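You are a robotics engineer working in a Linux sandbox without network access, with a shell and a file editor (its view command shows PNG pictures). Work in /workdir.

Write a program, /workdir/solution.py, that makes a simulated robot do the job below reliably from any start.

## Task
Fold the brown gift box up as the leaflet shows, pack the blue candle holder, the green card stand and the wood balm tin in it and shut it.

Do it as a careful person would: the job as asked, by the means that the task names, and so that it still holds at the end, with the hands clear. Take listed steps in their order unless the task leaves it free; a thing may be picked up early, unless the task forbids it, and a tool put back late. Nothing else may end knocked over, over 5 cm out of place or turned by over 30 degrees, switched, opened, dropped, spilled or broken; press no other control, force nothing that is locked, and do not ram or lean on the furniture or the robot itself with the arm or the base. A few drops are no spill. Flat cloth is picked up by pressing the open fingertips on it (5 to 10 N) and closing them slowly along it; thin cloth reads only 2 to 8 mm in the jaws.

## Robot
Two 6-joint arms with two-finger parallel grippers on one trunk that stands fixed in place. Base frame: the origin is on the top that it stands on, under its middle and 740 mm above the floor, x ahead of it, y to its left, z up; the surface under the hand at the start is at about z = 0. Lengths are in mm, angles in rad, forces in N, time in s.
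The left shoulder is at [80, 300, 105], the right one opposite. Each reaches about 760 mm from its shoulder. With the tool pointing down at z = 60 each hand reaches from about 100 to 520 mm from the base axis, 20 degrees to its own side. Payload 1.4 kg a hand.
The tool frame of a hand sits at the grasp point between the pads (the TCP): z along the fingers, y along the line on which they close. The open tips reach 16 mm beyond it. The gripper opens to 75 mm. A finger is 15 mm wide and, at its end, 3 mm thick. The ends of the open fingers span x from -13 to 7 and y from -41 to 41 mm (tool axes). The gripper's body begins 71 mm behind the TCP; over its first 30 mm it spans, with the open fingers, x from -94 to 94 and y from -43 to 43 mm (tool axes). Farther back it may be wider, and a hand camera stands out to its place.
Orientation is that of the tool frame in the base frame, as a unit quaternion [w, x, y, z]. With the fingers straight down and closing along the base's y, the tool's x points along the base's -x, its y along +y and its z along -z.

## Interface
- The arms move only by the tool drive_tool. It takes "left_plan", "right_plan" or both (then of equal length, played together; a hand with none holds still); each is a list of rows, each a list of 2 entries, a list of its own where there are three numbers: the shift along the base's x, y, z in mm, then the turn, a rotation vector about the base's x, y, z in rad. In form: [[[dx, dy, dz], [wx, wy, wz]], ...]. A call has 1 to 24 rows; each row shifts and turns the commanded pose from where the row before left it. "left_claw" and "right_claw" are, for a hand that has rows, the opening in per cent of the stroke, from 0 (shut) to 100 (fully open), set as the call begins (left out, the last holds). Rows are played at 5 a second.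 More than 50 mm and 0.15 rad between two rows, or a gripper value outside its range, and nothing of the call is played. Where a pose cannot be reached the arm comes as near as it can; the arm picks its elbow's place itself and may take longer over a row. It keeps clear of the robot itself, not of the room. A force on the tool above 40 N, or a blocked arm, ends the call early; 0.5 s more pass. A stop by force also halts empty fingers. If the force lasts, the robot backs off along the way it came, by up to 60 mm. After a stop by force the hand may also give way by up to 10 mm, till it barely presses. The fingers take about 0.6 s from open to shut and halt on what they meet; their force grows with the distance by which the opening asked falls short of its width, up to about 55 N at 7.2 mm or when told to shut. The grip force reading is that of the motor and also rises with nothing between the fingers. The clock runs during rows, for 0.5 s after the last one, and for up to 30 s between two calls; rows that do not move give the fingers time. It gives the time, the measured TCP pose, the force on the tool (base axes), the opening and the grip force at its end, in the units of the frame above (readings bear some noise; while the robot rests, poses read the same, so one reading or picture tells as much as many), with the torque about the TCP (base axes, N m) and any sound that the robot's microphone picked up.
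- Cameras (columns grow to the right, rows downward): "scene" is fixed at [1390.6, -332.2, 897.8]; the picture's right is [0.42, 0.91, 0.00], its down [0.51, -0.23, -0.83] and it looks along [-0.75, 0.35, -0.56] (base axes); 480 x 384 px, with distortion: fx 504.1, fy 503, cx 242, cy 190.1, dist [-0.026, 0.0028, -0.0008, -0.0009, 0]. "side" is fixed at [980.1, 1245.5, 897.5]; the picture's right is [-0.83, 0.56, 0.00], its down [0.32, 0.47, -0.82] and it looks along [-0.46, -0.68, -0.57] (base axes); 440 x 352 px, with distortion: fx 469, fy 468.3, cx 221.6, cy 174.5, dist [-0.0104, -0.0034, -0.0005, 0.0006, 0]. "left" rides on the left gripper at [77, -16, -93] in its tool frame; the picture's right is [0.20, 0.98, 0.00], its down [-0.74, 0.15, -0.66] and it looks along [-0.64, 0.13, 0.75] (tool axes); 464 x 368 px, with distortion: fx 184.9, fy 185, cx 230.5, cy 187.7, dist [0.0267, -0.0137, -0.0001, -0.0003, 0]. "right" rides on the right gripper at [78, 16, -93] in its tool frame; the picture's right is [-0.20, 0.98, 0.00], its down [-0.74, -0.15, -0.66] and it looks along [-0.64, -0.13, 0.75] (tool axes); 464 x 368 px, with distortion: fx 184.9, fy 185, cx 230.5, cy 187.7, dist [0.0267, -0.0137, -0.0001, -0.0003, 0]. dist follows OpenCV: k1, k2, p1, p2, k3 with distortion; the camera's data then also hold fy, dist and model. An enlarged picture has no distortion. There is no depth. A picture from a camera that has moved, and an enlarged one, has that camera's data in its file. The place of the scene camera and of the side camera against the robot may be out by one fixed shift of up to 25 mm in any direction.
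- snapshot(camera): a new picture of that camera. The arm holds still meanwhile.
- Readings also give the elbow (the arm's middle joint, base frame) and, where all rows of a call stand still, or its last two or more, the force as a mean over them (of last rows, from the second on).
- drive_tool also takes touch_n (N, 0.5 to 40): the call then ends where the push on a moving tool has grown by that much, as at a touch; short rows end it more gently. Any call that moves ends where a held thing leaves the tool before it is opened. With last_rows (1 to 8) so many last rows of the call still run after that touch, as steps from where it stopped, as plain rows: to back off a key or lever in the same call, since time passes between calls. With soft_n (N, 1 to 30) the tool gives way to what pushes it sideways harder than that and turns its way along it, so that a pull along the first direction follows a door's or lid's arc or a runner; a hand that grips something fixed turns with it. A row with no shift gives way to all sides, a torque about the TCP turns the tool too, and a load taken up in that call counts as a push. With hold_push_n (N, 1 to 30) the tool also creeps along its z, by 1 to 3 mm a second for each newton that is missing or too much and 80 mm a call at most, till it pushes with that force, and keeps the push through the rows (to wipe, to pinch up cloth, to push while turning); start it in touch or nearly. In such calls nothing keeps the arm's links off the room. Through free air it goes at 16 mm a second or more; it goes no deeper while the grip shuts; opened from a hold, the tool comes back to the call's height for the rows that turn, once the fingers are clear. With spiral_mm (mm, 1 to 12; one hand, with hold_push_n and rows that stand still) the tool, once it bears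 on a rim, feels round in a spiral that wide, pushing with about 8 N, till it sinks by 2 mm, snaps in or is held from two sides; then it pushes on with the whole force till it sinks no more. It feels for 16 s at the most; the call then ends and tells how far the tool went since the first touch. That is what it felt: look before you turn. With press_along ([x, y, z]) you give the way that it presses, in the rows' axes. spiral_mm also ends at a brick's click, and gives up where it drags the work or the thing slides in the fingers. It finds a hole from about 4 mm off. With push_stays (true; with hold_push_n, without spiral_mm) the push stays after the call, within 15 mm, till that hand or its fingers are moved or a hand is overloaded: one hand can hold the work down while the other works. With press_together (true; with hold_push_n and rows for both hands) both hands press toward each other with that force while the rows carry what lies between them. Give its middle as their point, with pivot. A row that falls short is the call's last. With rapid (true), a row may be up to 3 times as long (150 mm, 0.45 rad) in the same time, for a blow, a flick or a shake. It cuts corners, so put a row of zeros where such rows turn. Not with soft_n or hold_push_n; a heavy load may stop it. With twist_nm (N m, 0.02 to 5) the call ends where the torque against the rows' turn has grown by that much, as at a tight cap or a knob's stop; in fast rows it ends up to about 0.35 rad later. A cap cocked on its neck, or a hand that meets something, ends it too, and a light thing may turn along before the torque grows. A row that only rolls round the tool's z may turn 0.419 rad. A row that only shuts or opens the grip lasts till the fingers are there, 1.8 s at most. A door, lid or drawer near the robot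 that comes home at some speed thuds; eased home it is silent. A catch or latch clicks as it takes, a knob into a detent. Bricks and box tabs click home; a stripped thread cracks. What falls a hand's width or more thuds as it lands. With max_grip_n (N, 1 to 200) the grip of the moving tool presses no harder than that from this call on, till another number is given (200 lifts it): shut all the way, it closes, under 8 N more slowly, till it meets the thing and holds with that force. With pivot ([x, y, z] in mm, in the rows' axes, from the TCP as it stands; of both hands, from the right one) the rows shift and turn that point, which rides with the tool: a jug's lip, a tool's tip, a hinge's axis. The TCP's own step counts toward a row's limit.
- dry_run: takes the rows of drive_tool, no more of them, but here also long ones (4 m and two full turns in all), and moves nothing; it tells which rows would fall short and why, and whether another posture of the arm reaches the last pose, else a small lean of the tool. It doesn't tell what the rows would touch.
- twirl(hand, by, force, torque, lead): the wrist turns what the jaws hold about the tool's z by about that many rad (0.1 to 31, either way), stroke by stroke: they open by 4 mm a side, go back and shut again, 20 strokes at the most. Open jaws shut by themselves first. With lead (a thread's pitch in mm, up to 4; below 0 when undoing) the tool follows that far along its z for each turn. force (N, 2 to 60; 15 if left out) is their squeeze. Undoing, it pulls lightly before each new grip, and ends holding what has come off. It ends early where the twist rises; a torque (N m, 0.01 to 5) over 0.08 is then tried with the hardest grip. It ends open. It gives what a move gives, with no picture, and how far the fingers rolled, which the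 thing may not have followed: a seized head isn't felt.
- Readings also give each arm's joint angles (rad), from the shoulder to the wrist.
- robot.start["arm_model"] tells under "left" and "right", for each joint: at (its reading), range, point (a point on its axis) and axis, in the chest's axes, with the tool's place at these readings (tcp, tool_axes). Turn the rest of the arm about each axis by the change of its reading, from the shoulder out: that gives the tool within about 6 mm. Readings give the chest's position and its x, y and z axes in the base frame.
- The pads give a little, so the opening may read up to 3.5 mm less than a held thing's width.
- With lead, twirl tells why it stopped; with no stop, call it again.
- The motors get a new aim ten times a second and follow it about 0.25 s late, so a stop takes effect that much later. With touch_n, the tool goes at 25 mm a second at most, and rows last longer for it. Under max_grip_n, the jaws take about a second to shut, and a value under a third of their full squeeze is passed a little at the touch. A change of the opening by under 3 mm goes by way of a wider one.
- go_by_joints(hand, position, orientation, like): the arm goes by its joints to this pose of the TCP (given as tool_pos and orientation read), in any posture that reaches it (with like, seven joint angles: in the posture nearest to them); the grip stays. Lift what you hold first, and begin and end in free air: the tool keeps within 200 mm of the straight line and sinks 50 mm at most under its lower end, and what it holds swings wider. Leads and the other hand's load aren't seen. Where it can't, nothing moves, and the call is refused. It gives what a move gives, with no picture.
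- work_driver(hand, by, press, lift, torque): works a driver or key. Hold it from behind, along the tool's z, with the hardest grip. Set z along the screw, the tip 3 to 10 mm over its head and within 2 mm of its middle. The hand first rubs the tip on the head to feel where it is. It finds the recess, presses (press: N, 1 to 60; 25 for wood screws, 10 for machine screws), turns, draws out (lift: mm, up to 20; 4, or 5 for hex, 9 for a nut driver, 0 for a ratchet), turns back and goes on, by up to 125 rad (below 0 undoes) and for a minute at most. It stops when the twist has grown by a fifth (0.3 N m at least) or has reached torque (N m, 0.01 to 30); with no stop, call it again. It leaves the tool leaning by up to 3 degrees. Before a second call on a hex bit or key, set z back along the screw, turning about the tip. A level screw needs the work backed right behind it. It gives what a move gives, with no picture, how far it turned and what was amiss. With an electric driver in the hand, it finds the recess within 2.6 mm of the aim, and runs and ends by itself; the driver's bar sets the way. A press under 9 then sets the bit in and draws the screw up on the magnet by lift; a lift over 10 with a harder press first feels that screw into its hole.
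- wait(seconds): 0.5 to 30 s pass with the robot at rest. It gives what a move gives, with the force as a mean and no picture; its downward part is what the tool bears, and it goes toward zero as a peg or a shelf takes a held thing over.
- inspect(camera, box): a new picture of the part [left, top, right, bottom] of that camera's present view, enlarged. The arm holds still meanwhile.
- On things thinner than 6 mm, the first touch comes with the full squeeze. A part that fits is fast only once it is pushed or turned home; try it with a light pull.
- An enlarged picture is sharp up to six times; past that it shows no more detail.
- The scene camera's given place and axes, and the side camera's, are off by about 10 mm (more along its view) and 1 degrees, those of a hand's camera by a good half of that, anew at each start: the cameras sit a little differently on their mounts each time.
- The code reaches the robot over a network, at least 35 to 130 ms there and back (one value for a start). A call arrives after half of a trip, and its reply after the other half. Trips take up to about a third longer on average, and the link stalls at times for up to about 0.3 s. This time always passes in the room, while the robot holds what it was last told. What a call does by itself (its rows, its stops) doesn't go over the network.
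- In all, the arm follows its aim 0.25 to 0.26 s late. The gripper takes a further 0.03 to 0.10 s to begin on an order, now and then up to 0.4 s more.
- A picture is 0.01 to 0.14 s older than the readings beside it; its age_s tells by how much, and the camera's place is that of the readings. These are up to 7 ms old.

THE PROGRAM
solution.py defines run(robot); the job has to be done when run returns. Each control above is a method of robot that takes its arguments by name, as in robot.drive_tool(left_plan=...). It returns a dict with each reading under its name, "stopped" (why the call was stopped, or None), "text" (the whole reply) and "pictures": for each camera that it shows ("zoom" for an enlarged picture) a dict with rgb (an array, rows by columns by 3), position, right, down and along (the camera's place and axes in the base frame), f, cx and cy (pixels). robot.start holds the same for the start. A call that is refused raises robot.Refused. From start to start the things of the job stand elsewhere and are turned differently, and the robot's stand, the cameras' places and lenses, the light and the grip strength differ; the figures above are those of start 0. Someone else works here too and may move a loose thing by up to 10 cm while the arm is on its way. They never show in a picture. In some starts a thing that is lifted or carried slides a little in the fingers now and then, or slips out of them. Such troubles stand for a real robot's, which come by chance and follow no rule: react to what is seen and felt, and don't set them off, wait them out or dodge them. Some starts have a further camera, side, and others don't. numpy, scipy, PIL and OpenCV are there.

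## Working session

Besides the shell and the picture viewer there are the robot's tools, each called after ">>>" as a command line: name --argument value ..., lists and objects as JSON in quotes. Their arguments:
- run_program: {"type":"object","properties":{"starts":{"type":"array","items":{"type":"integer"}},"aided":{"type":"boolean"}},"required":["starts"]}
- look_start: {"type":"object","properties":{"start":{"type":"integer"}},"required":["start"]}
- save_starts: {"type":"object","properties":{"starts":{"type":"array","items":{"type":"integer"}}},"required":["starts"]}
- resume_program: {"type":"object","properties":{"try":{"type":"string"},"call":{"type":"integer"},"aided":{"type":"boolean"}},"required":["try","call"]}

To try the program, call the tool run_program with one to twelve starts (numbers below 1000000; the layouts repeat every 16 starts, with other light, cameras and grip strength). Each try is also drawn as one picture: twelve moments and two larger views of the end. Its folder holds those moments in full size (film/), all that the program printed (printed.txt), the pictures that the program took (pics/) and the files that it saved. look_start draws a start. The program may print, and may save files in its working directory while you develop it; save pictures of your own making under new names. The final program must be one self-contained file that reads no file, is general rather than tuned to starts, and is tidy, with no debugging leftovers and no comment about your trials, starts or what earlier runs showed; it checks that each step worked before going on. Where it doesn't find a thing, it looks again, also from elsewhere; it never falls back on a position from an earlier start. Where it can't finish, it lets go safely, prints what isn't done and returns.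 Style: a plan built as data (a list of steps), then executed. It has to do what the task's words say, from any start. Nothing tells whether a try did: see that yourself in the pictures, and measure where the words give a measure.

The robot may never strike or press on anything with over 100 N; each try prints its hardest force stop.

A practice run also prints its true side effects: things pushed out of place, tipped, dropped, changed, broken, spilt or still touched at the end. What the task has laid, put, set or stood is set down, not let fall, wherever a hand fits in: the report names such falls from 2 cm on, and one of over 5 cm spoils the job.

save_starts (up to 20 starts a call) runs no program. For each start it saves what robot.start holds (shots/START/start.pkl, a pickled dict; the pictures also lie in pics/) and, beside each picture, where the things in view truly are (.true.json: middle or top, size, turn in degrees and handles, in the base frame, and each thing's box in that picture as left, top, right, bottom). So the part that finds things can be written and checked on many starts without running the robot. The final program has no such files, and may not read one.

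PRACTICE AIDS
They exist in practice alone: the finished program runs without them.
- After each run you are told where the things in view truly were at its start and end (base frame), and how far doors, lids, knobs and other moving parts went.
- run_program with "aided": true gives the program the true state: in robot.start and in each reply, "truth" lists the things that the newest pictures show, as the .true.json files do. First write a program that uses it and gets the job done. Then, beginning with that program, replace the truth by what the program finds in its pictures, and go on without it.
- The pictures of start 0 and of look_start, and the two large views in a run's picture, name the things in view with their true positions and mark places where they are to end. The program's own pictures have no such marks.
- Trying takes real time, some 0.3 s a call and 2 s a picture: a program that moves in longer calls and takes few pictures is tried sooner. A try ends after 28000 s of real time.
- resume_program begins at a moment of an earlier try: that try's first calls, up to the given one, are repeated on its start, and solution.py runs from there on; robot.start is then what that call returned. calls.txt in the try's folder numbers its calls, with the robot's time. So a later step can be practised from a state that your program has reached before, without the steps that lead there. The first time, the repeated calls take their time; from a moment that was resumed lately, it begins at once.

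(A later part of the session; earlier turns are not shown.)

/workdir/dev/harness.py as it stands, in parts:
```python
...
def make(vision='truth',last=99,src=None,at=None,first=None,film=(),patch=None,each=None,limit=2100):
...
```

View /tmp/ends.png

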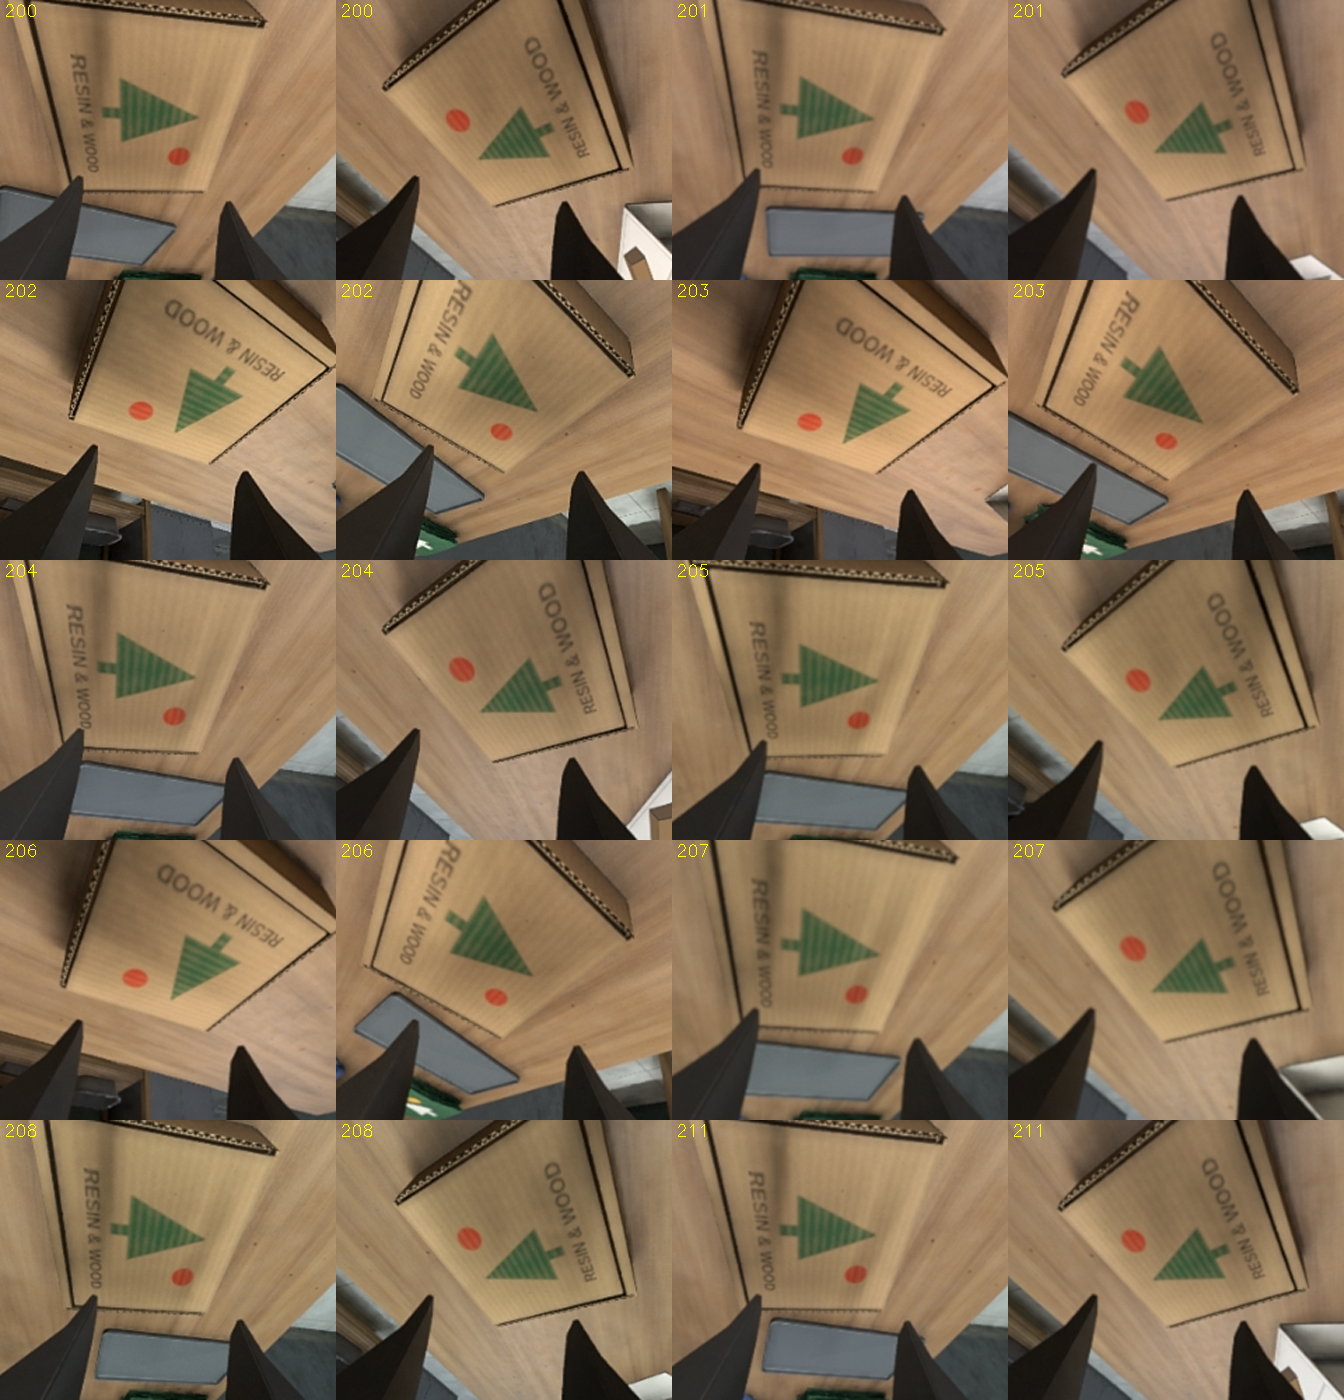

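```bash
cd /workdir && ls runs/084_start207/pics/*_right.png | tail -9; grep -n "" runs/084_start200/calls.txt | sed -n '1,3p;100,104p' | cut -c1-220; grep -h -B3 -A1 "passed its limit" runs/07[47]*/trace.txt | sed 's/ [a-z_]*:/ :/2' | cut -c1-150 | head -80
```

```text
runs/084_start207/pics/080_right.png
runs/084_start207/pics/084_right.png
runs/084_start207/pics/087_right.png
runs/084_start207/pics/867_right.png
runs/084_start207/pics/880_right.png
runs/084_start207/pics/885_right.png
runs/084_start207/pics/894_right.png
runs/084_start207/pics/910_right.png
runs/084_start207/pics/920_right.png
1:1 3.6 s drive_tool
2:2 4.7 s wait
3:3 4.8 s snapshot
100:100 133.9 s drive_tool
101:101 135.2 s drive_tool
102:102 136.8 s drive_tool
103:103 138.6 s drive_tool
104:104 139.4 s go_by_joints
152 213 crease:989 L 1 -0 3 F 0 -1 1 o62 | 378 324 -103 
153 214 crease:990 :796 L 0 -1 -0 F -0 0 0 o62 | 378 324 -103 
154 216 crease:991 L -0 -1 -3 F -2 -4 22 o62 | 378 324 -103 
155 218 crease:992 L 0 5 1 F -1 1 5 o48 | 377 324 -103 s+=2 stopped in row 4 (left hand): the force on the tool passed its limit at 40 N (the readings
#   !! 155 crease:992 stopped in row 4 (left hand): the force on the tool passed its limit at 40 N (the readings are from after the 
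#   > crease the second side: stopped in row 4 (left hand): the force on the tool passed its limit at 40 N (the readings are f
156 219 let_go:1121 :813 L -0 -3 -4 F -2 3 -0 o50 | 375 325 -103 
--
200 280 crease:989 L 1 -0 2 F 0 -0 1 o57 | 369 327 -104 
201 281 crease:990 :796 L 1 -1 0 F -0 1 -0 o57 | 369 327 -104 
202 283 crease:991 L -0 -2 -3 F -1 -1 22 o56 | 369 327 -104 
203 285 crease:992 L -0 4 1 F -0 -1 7 o40 | 368 328 -104 s+=32 stopped in row 4 (left hand): the force on the tool passed its limit at 40 N (the readi
#   !! 203 crease:992 stopped in row 4 (left hand): the force on the tool passed its limit at 40 N (the readings are from after the 
#   > crease the second side: stopped in row 4 (left hand): the force on the tool passed its limit at 40 N (the readings are f
204 286 let_go:1121 :813 L -0 -0 -3 F 0 -1 -0 o41 | 366 328 -104 s+=29
--
92 118 crease:989 L -0 0 2 F -2 1 0 o61 | 369 266 25 
93 120 crease:990 :796 L -0 -0 -0 F -1 1 -0 o61 | 369 266 25 
94 121 crease:991 L 1 0 -3 F 3 -3 23 o61 | 369 266 25 
95 123 crease:992 L 2 -4 -1 F 1 -0 5 o49 | 369 266 25  stopped in row 4 (left hand): the force on the tool passed its limit at 40 N (the readings are 
#   !! 95 crease:992 stopped in row 4 (left hand): the force on the tool passed its limit at 40 N (the readings are from after the 
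#   > crease the first side: stopped in row 4 (left hand): the force on the tool passed its limit at 40 N (the readings are fr
96 124 let_go:1121 :813 L -0 1 -2 F -2 2 -1 o50 | 368 267 25 
--
122 155 crease:989 L 1 1 1 F 1 0 1 o61 | 368 267 25 
123 157 crease:990 :796 L 0 -0 1 F -1 1 -2 o61 | 368 267 25 
124 158 crease:991 L 0 -0 -3 F 2 -2 22 o61 | 368 267 25 
125 160 crease:992 L 1 -5 -0 F 4 -3 7 o42 | 367 269 26 s-=2 stopped in row 4 (left hand): the force on the tool passed its limit at 40 N (the readings
#   !! 125 crease:992 stopped in row 4 (left hand): the force on the tool passed its limit at 40 N (the readings are from after the 
#   > crease the first side: stopped in row 4 (left hand): the force on the tool passed its limit at 40 N (the readings are fr
126 162 let_go:1121 :813 L 0 1 -3 F 0 -0 1 o44 | 366 269 26 
--
213 291 crease:990 :796 L 0 -0 -0 F 1 -1 -1 o61 | 367 320 -103 
214 293 crease:991 L 0 -1 -3 F -1 -1 23 o60 | 367 320 -103 
215 295 crease:992 L 0 3 -3 F -2 4 21 o47 | 367 321 -103 s+=2
216 296 crease:993 L 0 7 -11 F 1 -3 4 o42 | 364 321 -103  stopped in row 2 (left hand): the force on the tool passed its limit at 40 N (the readings a
#   !! 216 crease:993 stopped in row 2 (left hand): the force on the tool passed its limit at 40 N (the readings are from after the 
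#   > crease the second side: stopped in row 2 (left hand): the force on the tool passed its limit at 40 N (the readings are f
217 297 let_go:1121 :813 L -1 -1 -3 F 1 -1 -0 o44 | 364 322 -103 
--
189 299 crease:989 L 1 -1 1 F -0 3 0 o61 | 382 323 -103 
190 301 crease:990 :796 L 1 -1 -1 F -1 3 0 o61 | 382 323 -103 
191 303 crease:991 L -1 -2 -3 F -1 -1 21 o61 | 382 323 -103 
192 304 crease:992 L 0 3 -0 F 0 1 4 o52 | 383 322 -103  stopped in row 2 (left hand): the force on the tool passed its limit at 40 N (the readings are
#   !! 192 crease:992 stopped in row 2 (left hand): the force on the tool passed its limit at 40 N (the readings are from after the 
#   > crease the second side: stopped in row 2 (left hand): the force on the tool passed its limit at 40 N (the readings are f
193 305 let_go:1121 :813 L 0 -1 -4 F -2 3 0 o54 | 382 323 -103 
--
237 372 crease:989 L 1 -1 1 F -1 2 1 o59 | 379 323 -103 
238 373 crease:990 :796 L 1 -1 0 F -2 3 0 o59 | 379 323 -103 
239 375 crease:991 L 0 -1 -3 F -2 -1 22 o59 | 379 323 -103 
240 376 crease:992 L 1 4 3 F -0 -1 10 o35 | 379 323 -102 s+=30 stopped in row 4 (left hand): the force on the tool passed its limit at 40 N (the readi
#   !! 240 crease:992 stopped in row 4 (left hand): the force on the tool passed its limit at 40 N (the readings are from after the 
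#   > crease the second side: stopped in row 4 (left hand): the force on the tool passed its limit at 40 N (the readings are f
241 378 let_go:1121 :813 L -0 0 1 F -2 4 14 o25 | 379 323 -102 s+=40
--
184 269 crease:989 L -0 -2 2 F 0 1 1 o62 | 380 315 -103 
185 271 crease:990 :796 L 1 -2 1 F 0 0 0 o62 | 380 315 -103 
186 273 crease:991 L -1 -3 -3 F -2 -1 22 o62 | 380 315 -103 
187 274 crease:992 L -0 5 1 F -2 4 6 o46 | 379 315 -103 s+=3 stopped in row 4 (left hand): the force on the tool passed its limit at 40 N (the reading
#   !! 187 crease:992 stopped in row 4 (left hand): the force on the tool passed its limit at 40 N (the readings are from after the 
#   > crease the second side: stopped in row 4 (left hand): the force on the tool passed its limit at 40 N (the readings are f
188 276 let_go:1121 :813 L 1 -3 -3 F -1 3 2 o48 | 378 315 -103 s+=-0
--
214 308 crease:989 L 1 -2 1 F -0 2 0 o62 | 378 315 -103 
215 309 crease:990 :796 L -0 -1 1 F -0 1 2 o62 | 378 315 -103 
216 311 crease:991 L 0 -2 -3 F -1 -0 22 o61 | 378 315 -103 
217 313 crease:992 L 0 5 1 F 0 0 5 o43 | 376 316 -103 s+=3 s-=69 stopped in row 4 (left hand): the force on the tool passed its limit at 40 N (the rea
#   !! 217 crease:992 stopped in row 4 (left hand): the force on the tool passed its limit at 40 N (the readings are from after the 
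#   > crease the second side: stopped in row 4 (left hand): the force on the tool passed its limit at 40 N (the readings are f
218 314 let_go:1121 :813 L 1 -3 -2 F 1 -2 -0 o44 | 375 316 -104 s+=1
--
520 842 crease:989 L 1 -0 2 F -1 2 1 o53 | 244 228 -144 
521 843 crease:990 :796 L 0 1 0 F 3 -2 -1 o53 | 244 228 -144 
522 845 crease:991 L -1 0 -3 F -3 4 22 o53 | 244 228 -144 
523 847 crease:992 L -1 4 0 F -1 2 3 o35 | 243 228 -144 w+=4 stopped in row 4 (left hand): the force on the tool passed its limit at 40 N (the reading
#   !! 523 crease:992 stopped in row 4 (left hand): the force on the tool passed its limit at 40 N (the readings are from after the 
#   > crease the first wing: stopped in row 4 (left hand): the force on the tool passed its limit at 40 N (the readings are fr
524 848 let_go:1121 :813 L 0 -0 -4 F -1 1 -0 o37 | 241 229 -143 w+=0
--
```

```bash
cd /workdir && (./e 074; ./e 077; ./e 069) | grep "^==" | sed 's/runs.//; s/ steps//' | sed -E 's/ [0-9]+( |$)/ /g; s/ [0-9]+( |$)/ /g; s/ [0-9]+( |$)/ /g;s/ [0-9]+( |$)/ /g'; python3 - <<'EOF'
import glob,re,cv2,numpy as np
tiles=[]
for d in sorted(glob.glob('runs/084_*')):
    r=sorted(int(re.findall(r'(\d+)_right',f)[0]) for f in glob.glob(d+'/pics/*_right.png'));n=[x for x in r if x>300][0]
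    l=sorted(int(re.findall(r'(\d+)_left',f)[0]) for f in glob.glob(d+'/pics/*_left.png'));k=[x for x in l if x<n-5][-1]
    im=cv2.imread(f'{d}/pics/{k:03d}_left.png')[0:230,100:364];cv2.putText(im,d[-3:],(4,16),0,.55,(0,255,255),1);tiles.append(im)
cv2.imwrite('/tmp/ends.png',np.vstack([np.hstack(tiles[:5]),np.hstack(tiles[5:])]))
EOF
```

```text
== 074_start138: 1x2 4x2 17x2 18x2 19x3 
== 074_start141: 1x3 4x2 17x2 18x3 19x3 
== 074_start142: 1x2 4x4 17x2 18x3 19x2 22x2 
== 074_start143: 1x4 4x4 17x2 18x3 19x2 
== 074_start144: 1x2 3x2 4x2 17x2 18x3 19x2 
== 074_start146: 1x2 4x2 17x2 18x3 19x2 
== 074_start147: 1x2 4x4 17x2 18x2 19x2 
== 074_start150: 1x4 4x4 17x2 18x3 19x3 
== 074_start151: 1x2 4x2 17x2 18x2 19x2 
== 074_start163: 1x2 4x2 17x4 18x2 19x3 
== 077_start154: 1x3 4x2 17x2 18x3 19x2 
== 077_start155: 1x2 4x2 17x2 18x3 19x3 23x2 
== 077_start156: 1x2 4x3 17x2 18x5 19x3 
== 077_start157: 1x2 4x2 17x2 18x2 19x2 
== 077_start158: 1x3 4x2 17x2 18x2 19x3 
== 077_start159: 1x2 4x2 17x3 18x3 19x2 22x2 
== 077_start160: 1x2 4x2 17x2 18x3 19x3 
== 077_start161: 1x3 4x3 17x2 18x3 19x3 
== 077_start162: 1x2 4x2 17x2 18x3 19x2 
== 077_start179: 1x2 4x2 17x2 18x4 19x2 22x2 
== 069_start128: 1x3 4x2 17x2 18x2 19x2 21x2 25x3 
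== 069_start130: 1x2 4x3 17x2 18x3 19x2 
== 069_start131: 1x2 
== 069_start137: 1x2 4x2 17x2 18x3 19x2 
== 069_start139: 1x2 4x2 17x2 18x3 19x2 
== 069_start140: 1x2 4x2 17x2 18x3 19x2 
== 069_start145: 1x3 4x3 17x2 18x3 19x3 
== 069_start148: 1x2 4x3 17x2 18x4 19x3 
== 069_start149: 1x2 4x2 17x2 18x3 19x2 24x2 
```

View /tmp/ends.png

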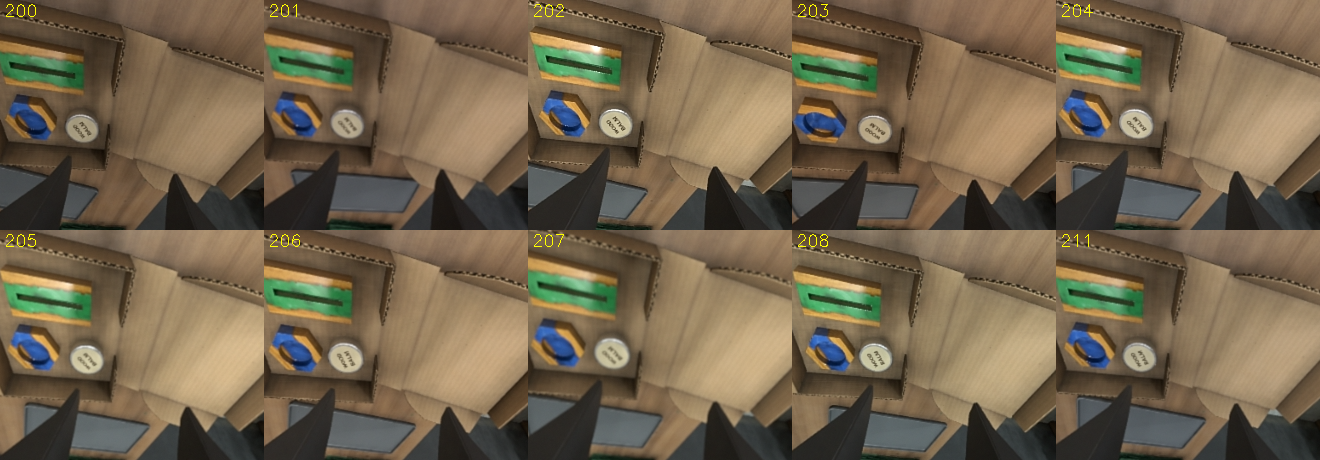

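```bash
cd /workdir && sed -n '135,215p' runs/084_start211/calls.txt | awk '{printf "%s:%s:%s ", $1,$2,substr($4,1,2)} END{print ""}'; cat runs/084_start211/printed.txt; grep -h -i "draw\|pull" runs/077_start179/trace.txt | grep -v "^#" | cut -c1-120; ls runs/084_start211/film
```

```text
135:188.7:dr 136:190.0:dr 137:191.2:dr 138:193.1:dr 139:193.9:go 140:195.0:wa 141:195.1:sn 142:199.3:dr 143:200.3:wa 144:200.4:sn 145:203.8:dr 146:206.8:dr 147:210.1:dr 148:211.5:dr 149:214.8:dr 150:216.7:dr 151:218.6:dr 152:219.8:dr 153:221.1:dr 154:221.9:dr 155:222.8:dr 156:224.6:dr 157:225.4:dr 158:227.4:dr 159:229.6:dr 160:230.8:dr 161:232.0:dr 162:233.2:dr 163:234.4:dr 164:235.7:dr 165:236.8:dr 166:238.1:dr 167:241.7:dr 168:242.5:dr 169:243.8:dr 170:245.2:dr 171:246.0:dr 172:249.0:dr 173:249.8:go 174:251.6:dr 175:252.4:dr 176:253.7:dr 177:255.1:dr 178:255.9:dr 179:256.7:dr 180:257.5:dr 181:258.9:dr 182:264.3:dr 183:266.1:dr 184:266.9:go 185:267.9:dr 186:268.7:go 187:271.1:dr 188:271.9:go 189:273.0:wa 190:273.1:sn 191:277.3:dr 192:278.4:wa 193:278.5:sn 194:279.9:dr 195:280.7:go 196:281.8:wa 197:281.9:sn 198:284.9:dr 199:286.0:wa 200:286.0:sn 201:288.4:dr 202:289.8:dr 203:291.2:dr 204:292.8:dr 205:293.6:dr 206:299.1:dr 207:302.9:dr 208:303.7:dr 209:305.8:dr 210:306.8:dr 211:308.6:dr 212:309.5:go 213:310.5:wa 214:310.6:sn 215:314.8:dr 
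free the blank from what lies on it: left hand out of reach
The box is packed and shut.
128 179 draw_out:1068 L -1 0 0 F -2 1 -2 o44 | 279 252 7 
129 182 draw_out:1070 L -2 1 2 F 0 -1 1 o44 | 279 252 7 
130 185 draw_out:1071 R -2 0 4 F -2 -3 -0 o40 | 279 252 7 
131 186 draw_out:1072 R -1 -2 0 F -2 -2 -0 o40 | 279 252 7 
132 189 draw_out:1073 L 0 0 1 F -1 -1 1 o44 | 279 252 7 
133 191 draw_out:1074 L -0 1 3 F 0 -2 17 o44 | 279 252 7 
134 193 draw_out:1076 L -1 0 2 F 1 -0 15 o32 | 275 251 8 t1 
135 194 draw_out:1076 L 1 2 2 F 0 -0 13 o20 | 273 251 8 t1 
136 195 draw_out:1076 L 2 3 3 F -1 -1 15 o9 | 273 266 10 t1 flap=-2
137 197 draw_out:1077 grasp:785 L 1 3 2 F -1 0 16 o7 | 274 266 10 
138 198 draw_out:1078 L 1 3 1 F 1 0 5 o6 | 274 266 10 
139 200 draw_out:1079 grasp:785 R 0 4 5 F -1 -1 4 o2 | 275 261 9 s-=64
140 202 draw_out:1080 <genexpr>:1080 L 5 3 2 F 5 0 3 o6 R -8 7 5 F -8 -2 2 o2 | 290 265 11 t2 back=-2 front=2
141 203 draw_out:1080 <genexpr>:1080 L 5 2 2 F 6 -1 2 o7 R -7 7 5 F -10 -0 3 o2 | 294 265 11 t2 
142 205 draw_out:1080 <genexpr>:1080 L -1 1 3 F 5 -2 0 o6 R 1 3 5 F -4 3 3 o2 | 309 262 10 t1 
143 206 draw_out:1080 <genexpr>:1080 L -2 1 2 F 9 -0 0 o6 R -0 2 5 F -13 -2 0 o2 | 311 262 11 t1 
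144 207 draw_out:1080 <genexpr>:1080 L -1 -1 3 F 11 -0 -0 o6 R -0 2 6 F -14 1 0 o2 | 313 262 11 t2 
145 208 draw_out:1080 <genexpr>:1080 L -1 -2 2 F 14 -2 0 o6 R -1 1 6 F -16 -0 -0 o2 | 315 263 11 t2 
146 209 draw_out:1080 <genexpr>:1080 L 0 -4 3 F 14 -5 1 o6 R -1 2 7 F -13 6 3 o2 | 318 264 12 t2 
147 211 draw_out:1080 <genexpr>:1080 L -0 -4 3 F 17 -3 0 o7 R -2 3 8 F -22 -0 -1 o2 | 319 265 12 t3 
148 212 draw_out:1080 <genexpr>:1080 L -81 -16 14 F -1 -0 0 o6 R 77 -10 34 F -4 -2 2 o2 | 443 264 -1 t13 back=6
149 216 draw_out:1081 pull:1064 L -14 -2 0 F -2 0 7 o6 R 5 3 5 F -4 -3 1 o2 | 362 263 7 back=-0 flap=1
150 217 draw_out:1086 let_go:813 R 0 0 -1 F -2 -3 -1 o2 | 362 263 7 t1 
151 218 draw_out:1086 let_go:814 R 1 0 -1 F -0 -1 -2 o24 | 362 265 7 front=0 s-=62
152 220 draw_out:1086 let_go:815 R 1 2 -0 F 2 2 2 o24 | 362 265 7 
153 220 draw_out:1086 let_go:817 R 0 0 -2 F -3 -2 -2 o24 | 362 265 7 
154 223 draw_out:1087 park:802 R 1 1 -1 F 2 -0 1 o75 | 362 265 7 
155 224 draw_out:1087 park:803 L -14 -2 0 F -3 0 8 o6 R 1 0 -1 F -1 1 -1 o75 | 362 265 7 
156 230 draw_out:1088 L -7 1 -0 F -2 -1 3 o30 | 362 265 7 
157 233 draw_out:1089 L 1 -0 -1 F 1 1 -2 o30 | 362 265 7 
158 236 draw_out:1090 L -0 -3 0 F -1 1 -1 o30 | 362 265 7 
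00_0s.png
01_56s.png
02_99s.png
03_160s.png
04_227s.png
05_359s.png
06_497s.png
07_726s.png
08_851s.png
09_1047s.png
10_1224s.png
11_1458s.png
```

```bash
cd /workdir && cat > solution.py <<'EOF'
import sys; sys.path.insert(0,'/workdir/dev')
from harness import *
run=make(vision='real',limit=3300)
EOF
```

```text
(no output)
```

>>> run_program --starts '[209,210,212,213,214,215,227,243,225,228]' --aided true

```text
start 209: the program ran to its end; ended at 1338 s after 853 calls; force stops 1, the hardest at 40 N; side effects: none; picture: runs/085_start209/film.png
truly, at the start (base frame, mm): brown gift box middle [344.0, 231.0, 2.0], turned 86.0 degrees; blue candle holder middle [379.0, -5.0, 14.0], turned -91.0 degrees; brown gift box inside top [342.0, 231.0, 3.0], turned 86.0 degrees; green card stand middle [294.0, -4.0, 14.0], turned -91.0 degrees; wood balm tin middle [209.0, -3.0, 14.0], turned -91.0 degrees; folded green t-shirt middle [455.0, -245.0, 31.0], turned 91.0 degrees; folded green t-shirt middle [445.0, -249.0, 10.0], turned 89.0 degrees; brown gift box right side middle [350.0, 342.0, 2.0], turned to 0.0 degrees (shut 90.0, open 0.0); brown gift box right front ear middle [458.0, 335.0, 2.0], turned to -0.0 degrees (shut 90.0, open 0.0); brown gift box front wall middle [450.0, 225.0, 2.0], turned to -0.0 degrees (shut 90.0, open 0.0); brown gift box wall top middle [477.0, 223.0, 2.0], turned to -0.0 degrees (shut 90.0, open 0.0); brown gift box inner wall middle [505.0, 221.0, 2.0], turned to 0.0 degrees (shut 90.0, open 0.0); brown gift box right back ear middle [245.0, 348.0, 2.0], turned to 0.0 degrees (shut 90.0, open 0.0); brown gift box back wall middle [238.0, 238.0, 2.0], turned to -0.0 degrees (shut 90.0, open 0.0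); blue t-shirt middle [208.0, -283.0, 31.0], its own corners (two of the hem, then the upper outer ends) [[285.0, -276.0, 1.0], [213.0, -286.0, 1.0], [157.0, -182.0, 1.0], [262.0, -358.0, 1.0]], the middle of its top edge [123.0, -259.0, 5.0], 20% lying open; brown gift box left side middle [337.0, 120.0, 2.0], turned to 0.0 degrees (shut 90.0, open 0.0)
truly, at the end (base frame, mm): brown gift box middle [308.0, 223.0, 2.0], turned -81.0 degrees; blue candle holder middle [290.0, 181.0, 13.0], turned -50.0 degrees; brown gift box inside top [310.0, 223.0, 3.0], turned -81.0 degrees; wood balm tin middle [357.0, 196.0, 13.0], turned -24.0 degrees; blue t-shirt middle [208.0, -283.0, 31.0], its own corners (two of the hem, then the upper outer ends) [[285.0, -276.0, 1.0], [213.0, -286.0, 1.0], [157.0, -182.0, 1.0], [262.0, -358.0, 1.0]], the middle of its top edge [123.0, -259.0, 5.0], 20% lying open; folded green t-shirt middle [455.0, -245.0, 31.0], turned 91.0 degrees; folded green t-shirt middle [445.0, -249.0, 10.0], turned 89.0 degrees; brown gift box left back ear middle [377.0, 294.0, 26.0], turned to 90.0 degrees (shut 90.0, open 0.0); brown gift box left lid wing middle [298.0, 305.0, 31.0], turned to 87.7 degrees (shut 90.0, open 0.0); brown gift box left side middle [295.0, 309.0, 26.0], turned to 89.2 degrees (shut 90.0, open 0.0); brown gift box back wall middle [389.0, 236.0, 26.0], turned to 89.1 degrees (shut 90.0, open 0.0); brown gift box lid middle [314.0, 224.0, 50.0], turned to 91.6 degrees (shut 90.0, open 0.0); box leaflet middle [146.0, 608.0, 133.0], turned 86.0 degrees; brown gift box left front ear middle [222.0, 268.0, 26.0], turned to 89.6 degrees (shut 90.0, open 0.0); grey order tray middle [294.0, -4.0, 6.0], turned -91.0 degrees; brown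 gift box right back ear middle [395.0, 177.0, 26.0], turned to 89.8 degrees (shut 90.0, open 0.0)
truly, parts that move: brown gift box right side turns from 90 (shut) to 0 (open) degrees: 0 at the start, 0 to 149.4 on the way, 89.2 at the end; brown gift box right front ear turns from 90 (shut) to 0 (open) degrees: -0 at the start, -27.6 to 158.8 on the way, 89.6 at the end; brown gift box front wall turns from 90 (shut) to 0 (open) degrees: -0 at the start, -2.8 to 90.6 on the way, 89.4 at the end; brown gift box wall top turns from 90 (shut) to 0 (open) degrees: -0 at the start, -0.2 to 98.5 on the way, 89 at the end; brown gift box inner wall turns from 90 (shut) to 0 (open) degrees: 0 at the start, -0.1 to 108.2 on the way, 90.2 at the end; brown gift box right back ear turns from 90 (shut) to 0 (open) degrees: 0 at the start, -27.7 to 172 on the way, 89.8 at the end; brown gift box back wall turns from 90 (shut) to 0 (open) degrees: -0 at the start, -1.3 to 90.5 on the way, 89.1 at the end; brown gift box left side turns from 90 (shut) to 0 (open) degrees: 0 at the start, 0 to 148.3 on the way, 89.2 at the end

start 210: the program ran to its end; ended at 1390 s after 902 calls; force stops 3, the hardest at 41 N; side effects: none; picture: runs/085_start210/film.png
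truly, at the start (base frame, mm): brown gift box middle [465.0, 265.0, 2.0], turned 89.0 degrees; blue candle holder middle [344.0, -30.0, 14.0], turned -102.0 degrees; brown gift box inside top [463.0, 265.0, 3.0], turned 89.0 degrees; green card stand middle [261.0, -12.0, 14.0], turned -102.0 degrees; wood balm tin middle [178.0, 6.0, 14.0], turned -102.0 degrees; folded green t-shirt middle [455.0, -245.0, 31.0], turned 91.0 degrees; folded green t-shirt middle [445.0, -249.0, 10.0], turned 89.0 degrees; brown gift box back wall middle [359.0, 268.0, 2.0], turned to -0.0 degrees (shut 90.0, open 0.0); brown gift box right back ear middle [362.0, 379.0, 2.0], turned to 0.0 degrees (shut 90.0, open 0.0); brown gift box right side middle [467.0, 376.0, 2.0], turned to 0.0 degrees (shut 90.0, open 0.0); brown gift box lid middle [258.0, 270.0, 2.0], turned to 0.0 degrees (shut 90.0, open 0.0); brown gift box left back ear middle [357.0, 157.0, 2.0], turned to 0.0 degrees (shut 90.0, open 0.0); brown gift box left side middle [462.0, 154.0, 2.0], turned to 0.0 degrees (shut 90.0, open 0.0); brown gift box right lid wing middle [257.0, 371.0, 2.0], turned to 0.0 degrees (shut 90.0, open 0.0); blue t-shirt middle [208.0, -283.0, 31.0], its own corners (two of the hem, then the upper outer ends) [[285.0, -276.0, 1.0], [213.0, -286.0, 1.0], [157.0, -182.0, 1.0], [262.0, -358.0, 1.0]], the middle of its top edge [123.0, -259.0, 5.0], 20% lying open; brown gift box front wall middle [571.0, 263.0, 2.0], turned to -0.0 degrees (shut 90.0, open 0.0)
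truly, at the end (base frame, mm): brown gift box middle [301.0, 225.0, 2.0], turned -80.0 degrees; blue candle holder middle [278.0, 186.0, 13.0], turned -49.0 degrees; brown gift box inside top [303.0, 225.0, 3.0], turned -80.0 degrees; green card stand middle [295.0, 261.0, 13.0], turned 11.0 degrees; wood balm tin middle [347.0, 199.0, 13.0], turned -31.0 degrees; blue t-shirt middle [208.0, -283.0, 31.0], its own corners (two of the hem, then the upper outer ends) [[285.0, -276.0, 1.0], [213.0, -286.0, 1.0], [157.0, -182.0, 1.0], [262.0, -358.0, 1.0]], the middle of its top edge [123.0, -259.0, 5.0], 20% lying open; folded green t-shirt middle [455.0, -245.0, 31.0], turned 91.0 degrees; folded green t-shirt middle [445.0, -249.0, 10.0], turned 89.0 degrees; brown gift box left back ear middle [368.0, 297.0, 26.0], turned to 90.5 degrees (shut 90.0, open 0.0); brown gift box left lid wing middle [290.0, 307.0, 30.0], turned to 87.8 degrees (shut 90.0, open 0.0); brown gift box left side middle [286.0, 310.0, 26.0], turned to 89.3 degrees (shut 90.0, open 0.0); brown gift box back wall middle [382.0, 240.0, 26.0], turned to 88.9 degrees (shut 90.0, open 0.0); brown gift box lid middle [307.0, 226.0, 49.0], turned to 92.0 degrees (shut 90.0, open 0.0); box leaflet middle [146.0, 639.0, 133.0], turned 90.0 degrees; brown gift box left front ear middle [214.0, 268.0, 26.0], turned to 89.6 degrees (shut 90.0, open 0.0); grey order tray middle [261.0, -12.0, 6.0], turned -102.0 degrees
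truly, parts that move: brown gift box back wall turns from 90 (shut) to 0 (open) degrees: -0 at the start, -1.3 to 90.5 on the way, 88.9 at the end; brown gift box right back ear turns from 90 (shut) to 0 (open) degrees: 0 at the start, -27.3 to 172 on the way, 90.4 at the end; brown gift box right side turns from 90 (shut) to 0 (open) degrees: 0 at the start, 0 to 149.3 on the way, 89.3 at the end; brown gift box lid turns from 90 (shut) to 0 (open) degrees: 0 at the start, -0.5 to 92 on the way, 92 at the end; brown gift box left back ear turns from 90 (shut) to 0 (open) degrees: 0 at the start, -26.1 to 172 on the way, 90.5 at the end; brown gift box left side turns from 90 (shut) to 0 (open) degrees: 0 at the start, 0 to 149 on the way, 89.3 at the end; brown gift box right lid wing turns from 90 (shut) to 0 (open) degrees: 0 at the start, 0 to 172 on the way, 96.8 at the end; brown gift box front wall turns from 90 (shut) to 0 (open) degrees: -0 at the start, -1.8 to 90.7 on the way, 89.4 at the end

start 212: the program ran to its end; ended at 1384 s after 873 calls; force stops 1, the hardest at 40 N; side effects: none; picture: runs/085_start212/film.png
truly, at the start (base frame, mm): brown gift box middle [364.0, 279.0, 2.0], turned 102.0 degrees; blue candle holder middle [362.0, -19.0, 14.0], turned -93.0 degrees; brown gift box inside top [362.0, 279.0, 3.0], turned 102.0 degrees; green card stand middle [277.0, -14.0, 14.0], turned -93.0 degrees; wood balm tin middle [192.0, -10.0, 14.0], turned -93.0 degrees; folded green t-shirt middle [455.0, -245.0, 31.0], turned 91.0 degrees; folded green t-shirt middle [445.0, -249.0, 10.0], turned 89.0 degrees; brown gift box front wall middle [468.0, 301.0, 2.0], turned to -0.0 degrees (shut 90.0, open 0.0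); brown gift box wall top middle [495.0, 306.0, 2.0], turned to -0.0 degrees (shut 90.0, open 0.0); brown gift box right side middle [341.0, 388.0, 2.0], turned to 0.0 degrees (shut 90.0, open 0.0); brown gift box right front ear middle [446.0, 410.0, 2.0], turned to -0.0 degrees (shut 90.0, open 0.0); brown gift box inner wall middle [522.0, 312.0, 2.0], turned to -0.0 degrees (shut 90.0, open 0.0); brown gift box left side middle [386.0, 170.0, 2.0], turned to 0.0 degrees (shut 90.0, open 0.0); brown gift box left front ear middle [491.0, 192.0, 2.0], turned to -0.0 degrees (shut 90.0, open 0.0); brown gift box back wall middle [260.0, 258.0, 2.0], turned to -0.0 degrees (shut 90.0, open 0.0); blue t-shirt middle [208.0, -283.0, 31.0], its own corners (two of the hem, then the upper outer ends) [[285.0, -276.0, 1.0], [213.0, -286.0, 1.0], [157.0, -182.0, 1.0], [262.0, -358.0, 1.0]], the middle of its top edge [123.0, -259.0, 5.0], 20% lying open
truly, at the end (base frame, mm): brown gift box middle [303.0, 237.0, 2.0], turned -84.0 degrees; blue candle holder middle [277.0, 196.0, 13.0], turned -55.0 degrees; brown gift box inside top [305.0, 237.0, 3.0], turned -84.0 degrees; green card stand middle [306.0, 270.0, 13.0], turned 6.0 degrees; wood balm tin middle [348.0, 205.0, 13.0], turned -27.0 degrees; blue t-shirt middle [208.0, -283.0, 31.0], its own corners (two of the hem, then the upper outer ends) [[285.0, -276.0, 1.0], [213.0, -286.0, 1.0], [157.0, -182.0, 1.0], [262.0, -358.0, 1.0]], the middle of its top edge [123.0, -259.0, 5.0], 20% lying open; folded green t-shirt middle [455.0, -245.0, 31.0], turned 91.0 degrees; folded green t-shirt middle [445.0, -249.0, 10.0], turned 89.0 degrees; brown gift box left back ear middle [374.0, 304.0, 26.0], turned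 to 89.9 degrees (shut 90.0, open 0.0); brown gift box left lid wing middle [298.0, 319.0, 31.0], turned to 87.7 degrees (shut 90.0, open 0.0); brown gift box left side middle [294.0, 323.0, 26.0], turned to 89.2 degrees (shut 90.0, open 0.0); brown gift box back wall middle [385.0, 245.0, 26.0], turned to 88.2 degrees (shut 90.0, open 0.0); brown gift box lid middle [309.0, 237.0, 50.0], turned to 92.2 degrees (shut 90.0, open 0.0); brown gift box left front ear middle [219.0, 285.0, 26.0], turned to 89.6 degrees (shut 90.0, open 0.0); box leaflet middle [155.0, 639.0, 133.0], turned 77.0 degrees; grey order tray middle [277.0, -14.0, 6.0], turned -93.0 degrees
truly, parts that move: brown gift box front wall turns from 90 (shut) to 0 (open) degrees: -0 at the start, -2.8 to 90.6 on the way, 89.4 at the end; brown gift box wall top turns from 90 (shut) to 0 (open) degrees: -0 at the start, -0.2 to 98.5 on the way, 88.7 at the end; brown gift box right side turns from 90 (shut) to 0 (open) degrees: 0 at the start, 0 to 149.6 on the way, 89.2 at the end; brown gift box right front ear turns from 90 (shut) to 0 (open) degrees: -0 at the start, -27.8 to 159.9 on the way, 89.6 at the end; brown gift box inner wall turns from 90 (shut) to 0 (open) degrees: -0 at the start, -0.1 to 105.6 on the way, 90.5 at the end; brown gift box left side turns from 90 (shut) to 0 (open) degrees: 0 at the start, 0 to 149.1 on the way, 89.2 at the end; brown gift box left front ear turns from 90 (shut) to 0 (open) degrees: -0 at the start, -26.2 to 164 on the way, 89.6 at the end; brown gift box back wall turns from 90 (shut) to 0 (open) degrees: -0 at the start, -1.3 to 90.5 on the way, 88.2 at the end

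start 213: the program ran to its end; ended at 1433 s after 879 calls; force stops 0; side effects: none; picture: runs/085_start213/film.png
truly, at the start (base frame, mm): brown gift box middle [338.0, 247.0, 2.0], turned 113.0 degrees; blue candle holder middle [324.0, -17.0, 14.0], turned 84.0 degrees; brown gift box inside top [336.0, 246.0, 3.0], turned 113.0 degrees; green card stand middle [409.0, -26.0, 14.0], turned 84.0 degrees; wood balm tin middle [494.0, -34.0, 14.0], turned 84.0 degrees; folded green t-shirt middle [455.0, -245.0, 31.0], turned 91.0 degrees; brown gift box front wall middle [436.0, 288.0, 2.0], turned to -0.0 degrees (shut 90.0, open 0.0); folded green t-shirt middle [445.0, -249.0, 10.0], turned 89.0 degrees; brown gift box wall top middle [462.0, 299.0, 2.0], turned to -0.0 degrees (shut 90.0, open 0.0); brown gift box inner wall middle [487.0, 309.0, 2.0], turned to 0.0 degrees (shut 90.0, open 0.0); brown gift box right front ear middle [394.0, 391.0, 2.0], turned to -0.0 degrees (shut 90.0, open 0.0); brown gift box right side middle [295.0, 349.0, 2.0], turned to 0.0 degrees (shut 90.0, open 0.0); brown gift box left front ear middle [480.0, 186.0, 2.0], turned to -0.0 degrees (shut 90.0, open 0.0); brown gift box left side middle [381.0, 144.0, 2.0], turned to 0.0 degrees (shut 90.0, open 0.0); blue t-shirt middle [208.0, -283.0, 31.0], its own corners (two of the hem, then the upper outer ends) [[285.0, -276.0, 1.0], [213.0, -286.0, 1.0], [157.0, -182.0, 1.0], [262.0, -358.0, 1.0]], the middle of its top edge [123.0, -259.0, 5.0], 20% lying open; brown gift box back wall middle [240.0, 205.0, 2.0], turned to -0.0 degrees (shut 90.0, open 0.0)
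truly, at the end (base frame, mm): brown gift box middle [322.0, 223.0, 2.0], turned -81.0 degrees; blue candle holder middle [296.0, 185.0, 13.0], turned 125.0 degrees; brown gift box inside top [323.0, 223.0, 3.0], turned -81.0 degrees; green card stand middle [316.0, 256.0, 13.0], turned -169.0 degrees; wood balm tin middle [365.0, 195.0, 13.0], turned 138.0 degrees; folded green t-shirt middle [455.0, -245.0, 31.0], turned 91.0 degrees; blue t-shirt middle [208.0, -283.0, 31.0], its own corners (two of the hem, then the upper outer ends) [[285.0, -276.0, 1.0], [213.0, -286.0, 1.0], [157.0, -182.0, 1.0], [262.0, -358.0, 1.0]], the middle of its top edge [123.0, -259.0, 5.0], 20% lying open; folded green t-shirt middle [445.0, -249.0, 10.0], turned 89.0 degrees; brown gift box left lid wing middle [313.0, 305.0, 31.0], turned to 87.7 degrees (shut 90.0, open 0.0); brown gift box left side middle [308.0, 309.0, 26.0], turned to 89.3 degrees (shut 90.0, open 0.0); brown gift box back wall middle [403.0, 236.0, 26.0], turned to 87.7 degrees (shut 90.0, open 0.0); brown gift box lid middle [329.0, 224.0, 50.0], turned to 92.8 degrees (shut 90.0, open 0.0); box leaflet middle [162.0, 637.0, 133.0], turned 83.0 degrees; grey order tray middle [408.0, -28.0, 6.0], turned 83.0 degrees; brown gift box left front ear middle [235.0, 268.0, 26.0], turned to 89.6 degrees (shut 90.0, open 0.0); brown gift box right back ear middle [408.0, 177.0, 26.0], turned to 89.6 degrees (shut 90.0, open 0.0)
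truly, parts that move: brown gift box front wall turns from 90 (shut) to 0 (open) degrees: -0 at the start, -1.7 to 90.6 on the way, 89.4 at the end; brown gift box wall top turns from 90 (shut) to 0 (open) degrees: -0 at the start, -0.2 to 98.1 on the way, 89.2 at the end; brown gift box inner wall turns from 90 (shut) to 0 (open) degrees: 0 at the start, -0.1 to 105.3 on the way, 90 at the end; brown gift box right front ear turns from 90 (shut) to 0 (open) degrees: -0 at the start, -27.2 to 159.7 on the way, 89.6 at the end; brown gift box right side turns from 90 (shut) to 0 (open) degrees: 0 at the start, 0 to 149.3 on the way, 89.3 at the end; brown gift box left front ear turns from 90 (shut) to 0 (open) degrees: -0 at the start, -25.2 to 164.8 on the way, 89.6 at the end; brown gift box left side turns from 90 (shut) to 0 (open) degrees: 0 at the start, 0 to 148.8 on the way, 89.3 at the end; brown gift box back wall turns from 90 (shut) to 0 (open) degrees: -0 at the start, -1.8 to 90.5 on the way, 87.7 at the end

start 214: the program ran to its end; ended at 1350 s after 857 calls; force stops 1, the hardest at 40 N; side effects: none; picture: runs/085_start214/film.png
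truly, at the start (base frame, mm): brown gift box middle [295.0, 245.0, 2.0], turned 108.0 degrees; blue candle holder middle [310.0, -42.0, 14.0], turned 92.0 degrees; brown gift box inside top [294.0, 245.0, 3.0], turned 108.0 degrees; green card stand middle [395.0, -38.0, 14.0], turned 92.0 degrees; wood balm tin middle [480.0, -35.0, 14.0], turned 92.0 degrees; brown gift box front wall middle [397.0, 278.0, 2.0], turned to 0.0 degrees (shut 90.0, open 0.0); brown gift box wall top middle [423.0, 286.0, 2.0], turned to -0.0 degrees (shut 90.0, open 0.0); brown gift box inner wall middle [449.0, 294.0, 2.0], turned to -0.0 degrees (shut 90.0, open 0.0); folded green t-shirt middle [455.0, -245.0, 31.0], turned 91.0 degrees; folded green t-shirt middle [445.0, -249.0, 10.0], turned 89.0 degrees; brown gift box right front ear middle [364.0, 384.0, 2.0], turned to 0.0 degrees (shut 90.0, open 0.0); brown gift box left front ear middle [431.0, 172.0, 2.0], turned to 0.0 degrees (shut 90.0, open 0.0); brown gift box right side middle [262.0, 351.0, 2.0], turned to 0.0 degrees (shut 90.0, open 0.0); brown gift box left side middle [329.0, 139.0, 2.0], turned to 0.0 degrees (shut 90.0, open 0.0); blue t-shirt middle [208.0, -283.0, 31.0], its own corners (two of the hem, then the upper outer ends) [[285.0, -276.0, 1.0], [213.0, -286.0, 1.0], [157.0, -182.0, 1.0], [262.0, -358.0, 1.0]], the middle of its top edge [123.0, -259.0, 5.0], 20% lying open; brown gift box back wall middle [194.0, 213.0, 2.0], turned to 0.0 degrees (shut 90.0, open 0.0)
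truly, at the end (base frame, mm): brown gift box middle [319.0, 222.0, 2.0], turned -82.0 degrees; blue candle holder middle [297.0, 185.0, 13.0], turned 127.0 degrees; brown gift box inside top [320.0, 222.0, 3.0], turned -82.0 degrees; green card stand middle [316.0, 258.0, 13.0], turned -173.0 degrees; wood balm tin middle [358.0, 193.0, 13.0], turned 149.0 degrees; blue t-shirt middle [208.0, -283.0, 31.0], its own corners (two of the hem, then the upper outer ends) [[285.0, -276.0, 1.0], [213.0, -286.0, 1.0], [157.0, -182.0, 1.0], [262.0, -358.0, 1.0]], the middle of its top edge [123.0, -259.0, 5.0], 20% lying open; folded green t-shirt middle [455.0, -245.0, 31.0], turned 91.0 degrees; folded green t-shirt middle [445.0, -249.0, 10.0], turned 89.0 degrees; brown gift box left back ear middle [387.0, 292.0, 26.0], turned to 89.7 degrees (shut 90.0, open 0.0); brown gift box left lid wing middle [309.0, 304.0, 31.0], turned to 87.7 degrees (shut 90.0, open 0.0); brown gift box left side middle [306.0, 308.0, 26.0], turned to 89.2 degrees (shut 90.0, open 0.0); brown gift box back wall middle [400.0, 234.0, 26.0], turned to 89.3 degrees (shut 90.0, open 0.0); brown gift box lid middle [324.0, 222.0, 50.0], turned to 91.4 degrees (shut 90.0, open 0.0); grey order tray middle [395.0, -39.0, 6.0], turned 92.0 degrees; brown gift box left front ear middle [233.0, 267.0, 26.0], turned to 89.6 degrees (shut 90.0, open 0.0); brown gift box right back ear middle [405.0, 174.0, 26.0], turned to 89.7 degrees (shut 90.0, open 0.0)
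truly, parts that move: brown gift box front wall turns from 90 (shut) to 0 (open) degrees: 0 at the start, -2.8 to 90.7 on the way, 89.4 at the end; brown gift box wall top turns from 90 (shut) to 0 (open) degrees: -0 at the start, -0.2 to 97.2 on the way, 89.5 at the end; brown gift box inner wall turns from 90 (shut) to 0 (open) degrees: -0 at the start, -0.1 to 107.3 on the way, 89.7 at the end; brown gift box right front ear turns from 90 (shut) to 0 (open) degrees: 0 at the start, -25.9 to 159.4 on the way, 89.6 at the end; brown gift box left front ear turns from 90 (shut) to 0 (open) degrees: 0 at the start, -21.7 to 164.1 on the way, 89.6 at the end; brown gift box right side turns from 90 (shut) to 0 (open) degrees: 0 at the start, 0 to 148.8 on the way, 89.2 at the end; brown gift box left side turns from 90 (shut) to 0 (open) degrees: 0 at the start, 0 to 147.5 on the way, 89.2 at the end; brown gift box back wall turns from 90 (shut) to 0 (open) degrees: 0 at the start, -1.4 to 90.5 on the way, 89.3 at the end

start 215: the program ran to its end; ended at 1415 s after 870 calls; force stops 1, the hardest at 40 N; side effects: none; picture: runs/085_start215/film.png
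truly, at the start (base frame, mm): brown gift box middle [322.0, 235.0, 2.0], turned 97.0 degrees; blue candle holder middle [290.0, -27.0, 14.0], turned 91.0 degrees; brown gift box inside top [320.0, 234.0, 3.0], turned 97.0 degrees; green card stand middle [375.0, -25.0, 14.0], turned 91.0 degrees; wood balm tin middle [460.0, -24.0, 14.0], turned 91.0 degrees; folded green t-shirt middle [455.0, -245.0, 31.0], turned 91.0 degrees; folded green t-shirt middle [445.0, -249.0, 10.0], turned 89.0 degrees; brown gift box front wall middle [427.0, 248.0, 2.0], turned to -0.0 degrees (shut 90.0, open 0.0); brown gift box right front ear middle [414.0, 358.0, 2.0], turned to -0.0 degrees (shut 90.0, open 0.0); brown gift box wall top middle [455.0, 252.0, 2.0], turned to -0.0 degrees (shut 90.0, open 0.0); brown gift box inner wall middle [482.0, 255.0, 2.0], turned to 0.0 degrees (shut 90.0, open 0.0); brown gift box right side middle [308.0, 345.0, 2.0], turned to 0.0 degrees (shut 90.0, open 0.0); brown gift box left front ear middle [443.0, 138.0, 2.0], turned to -0.0 degrees (shut 90.0, open 0.0); blue t-shirt middle [208.0, -283.0, 31.0], its own corners (two of the hem, then the upper outer ends) [[285.0, -276.0, 1.0], [213.0, -286.0, 1.0], [157.0, -182.0, 1.0], [262.0, -358.0, 1.0]], the middle of its top edge [123.0, -259.0, 5.0], 20% lying open; brown gift box left side middle [336.0, 124.0, 2.0], turned to 0.0 degrees (shut 90.0, open 0.0); brown gift box back wall middle [217.0, 221.0, 2.0], turned to -0.0 degrees (shut 90.0, open 0.0)
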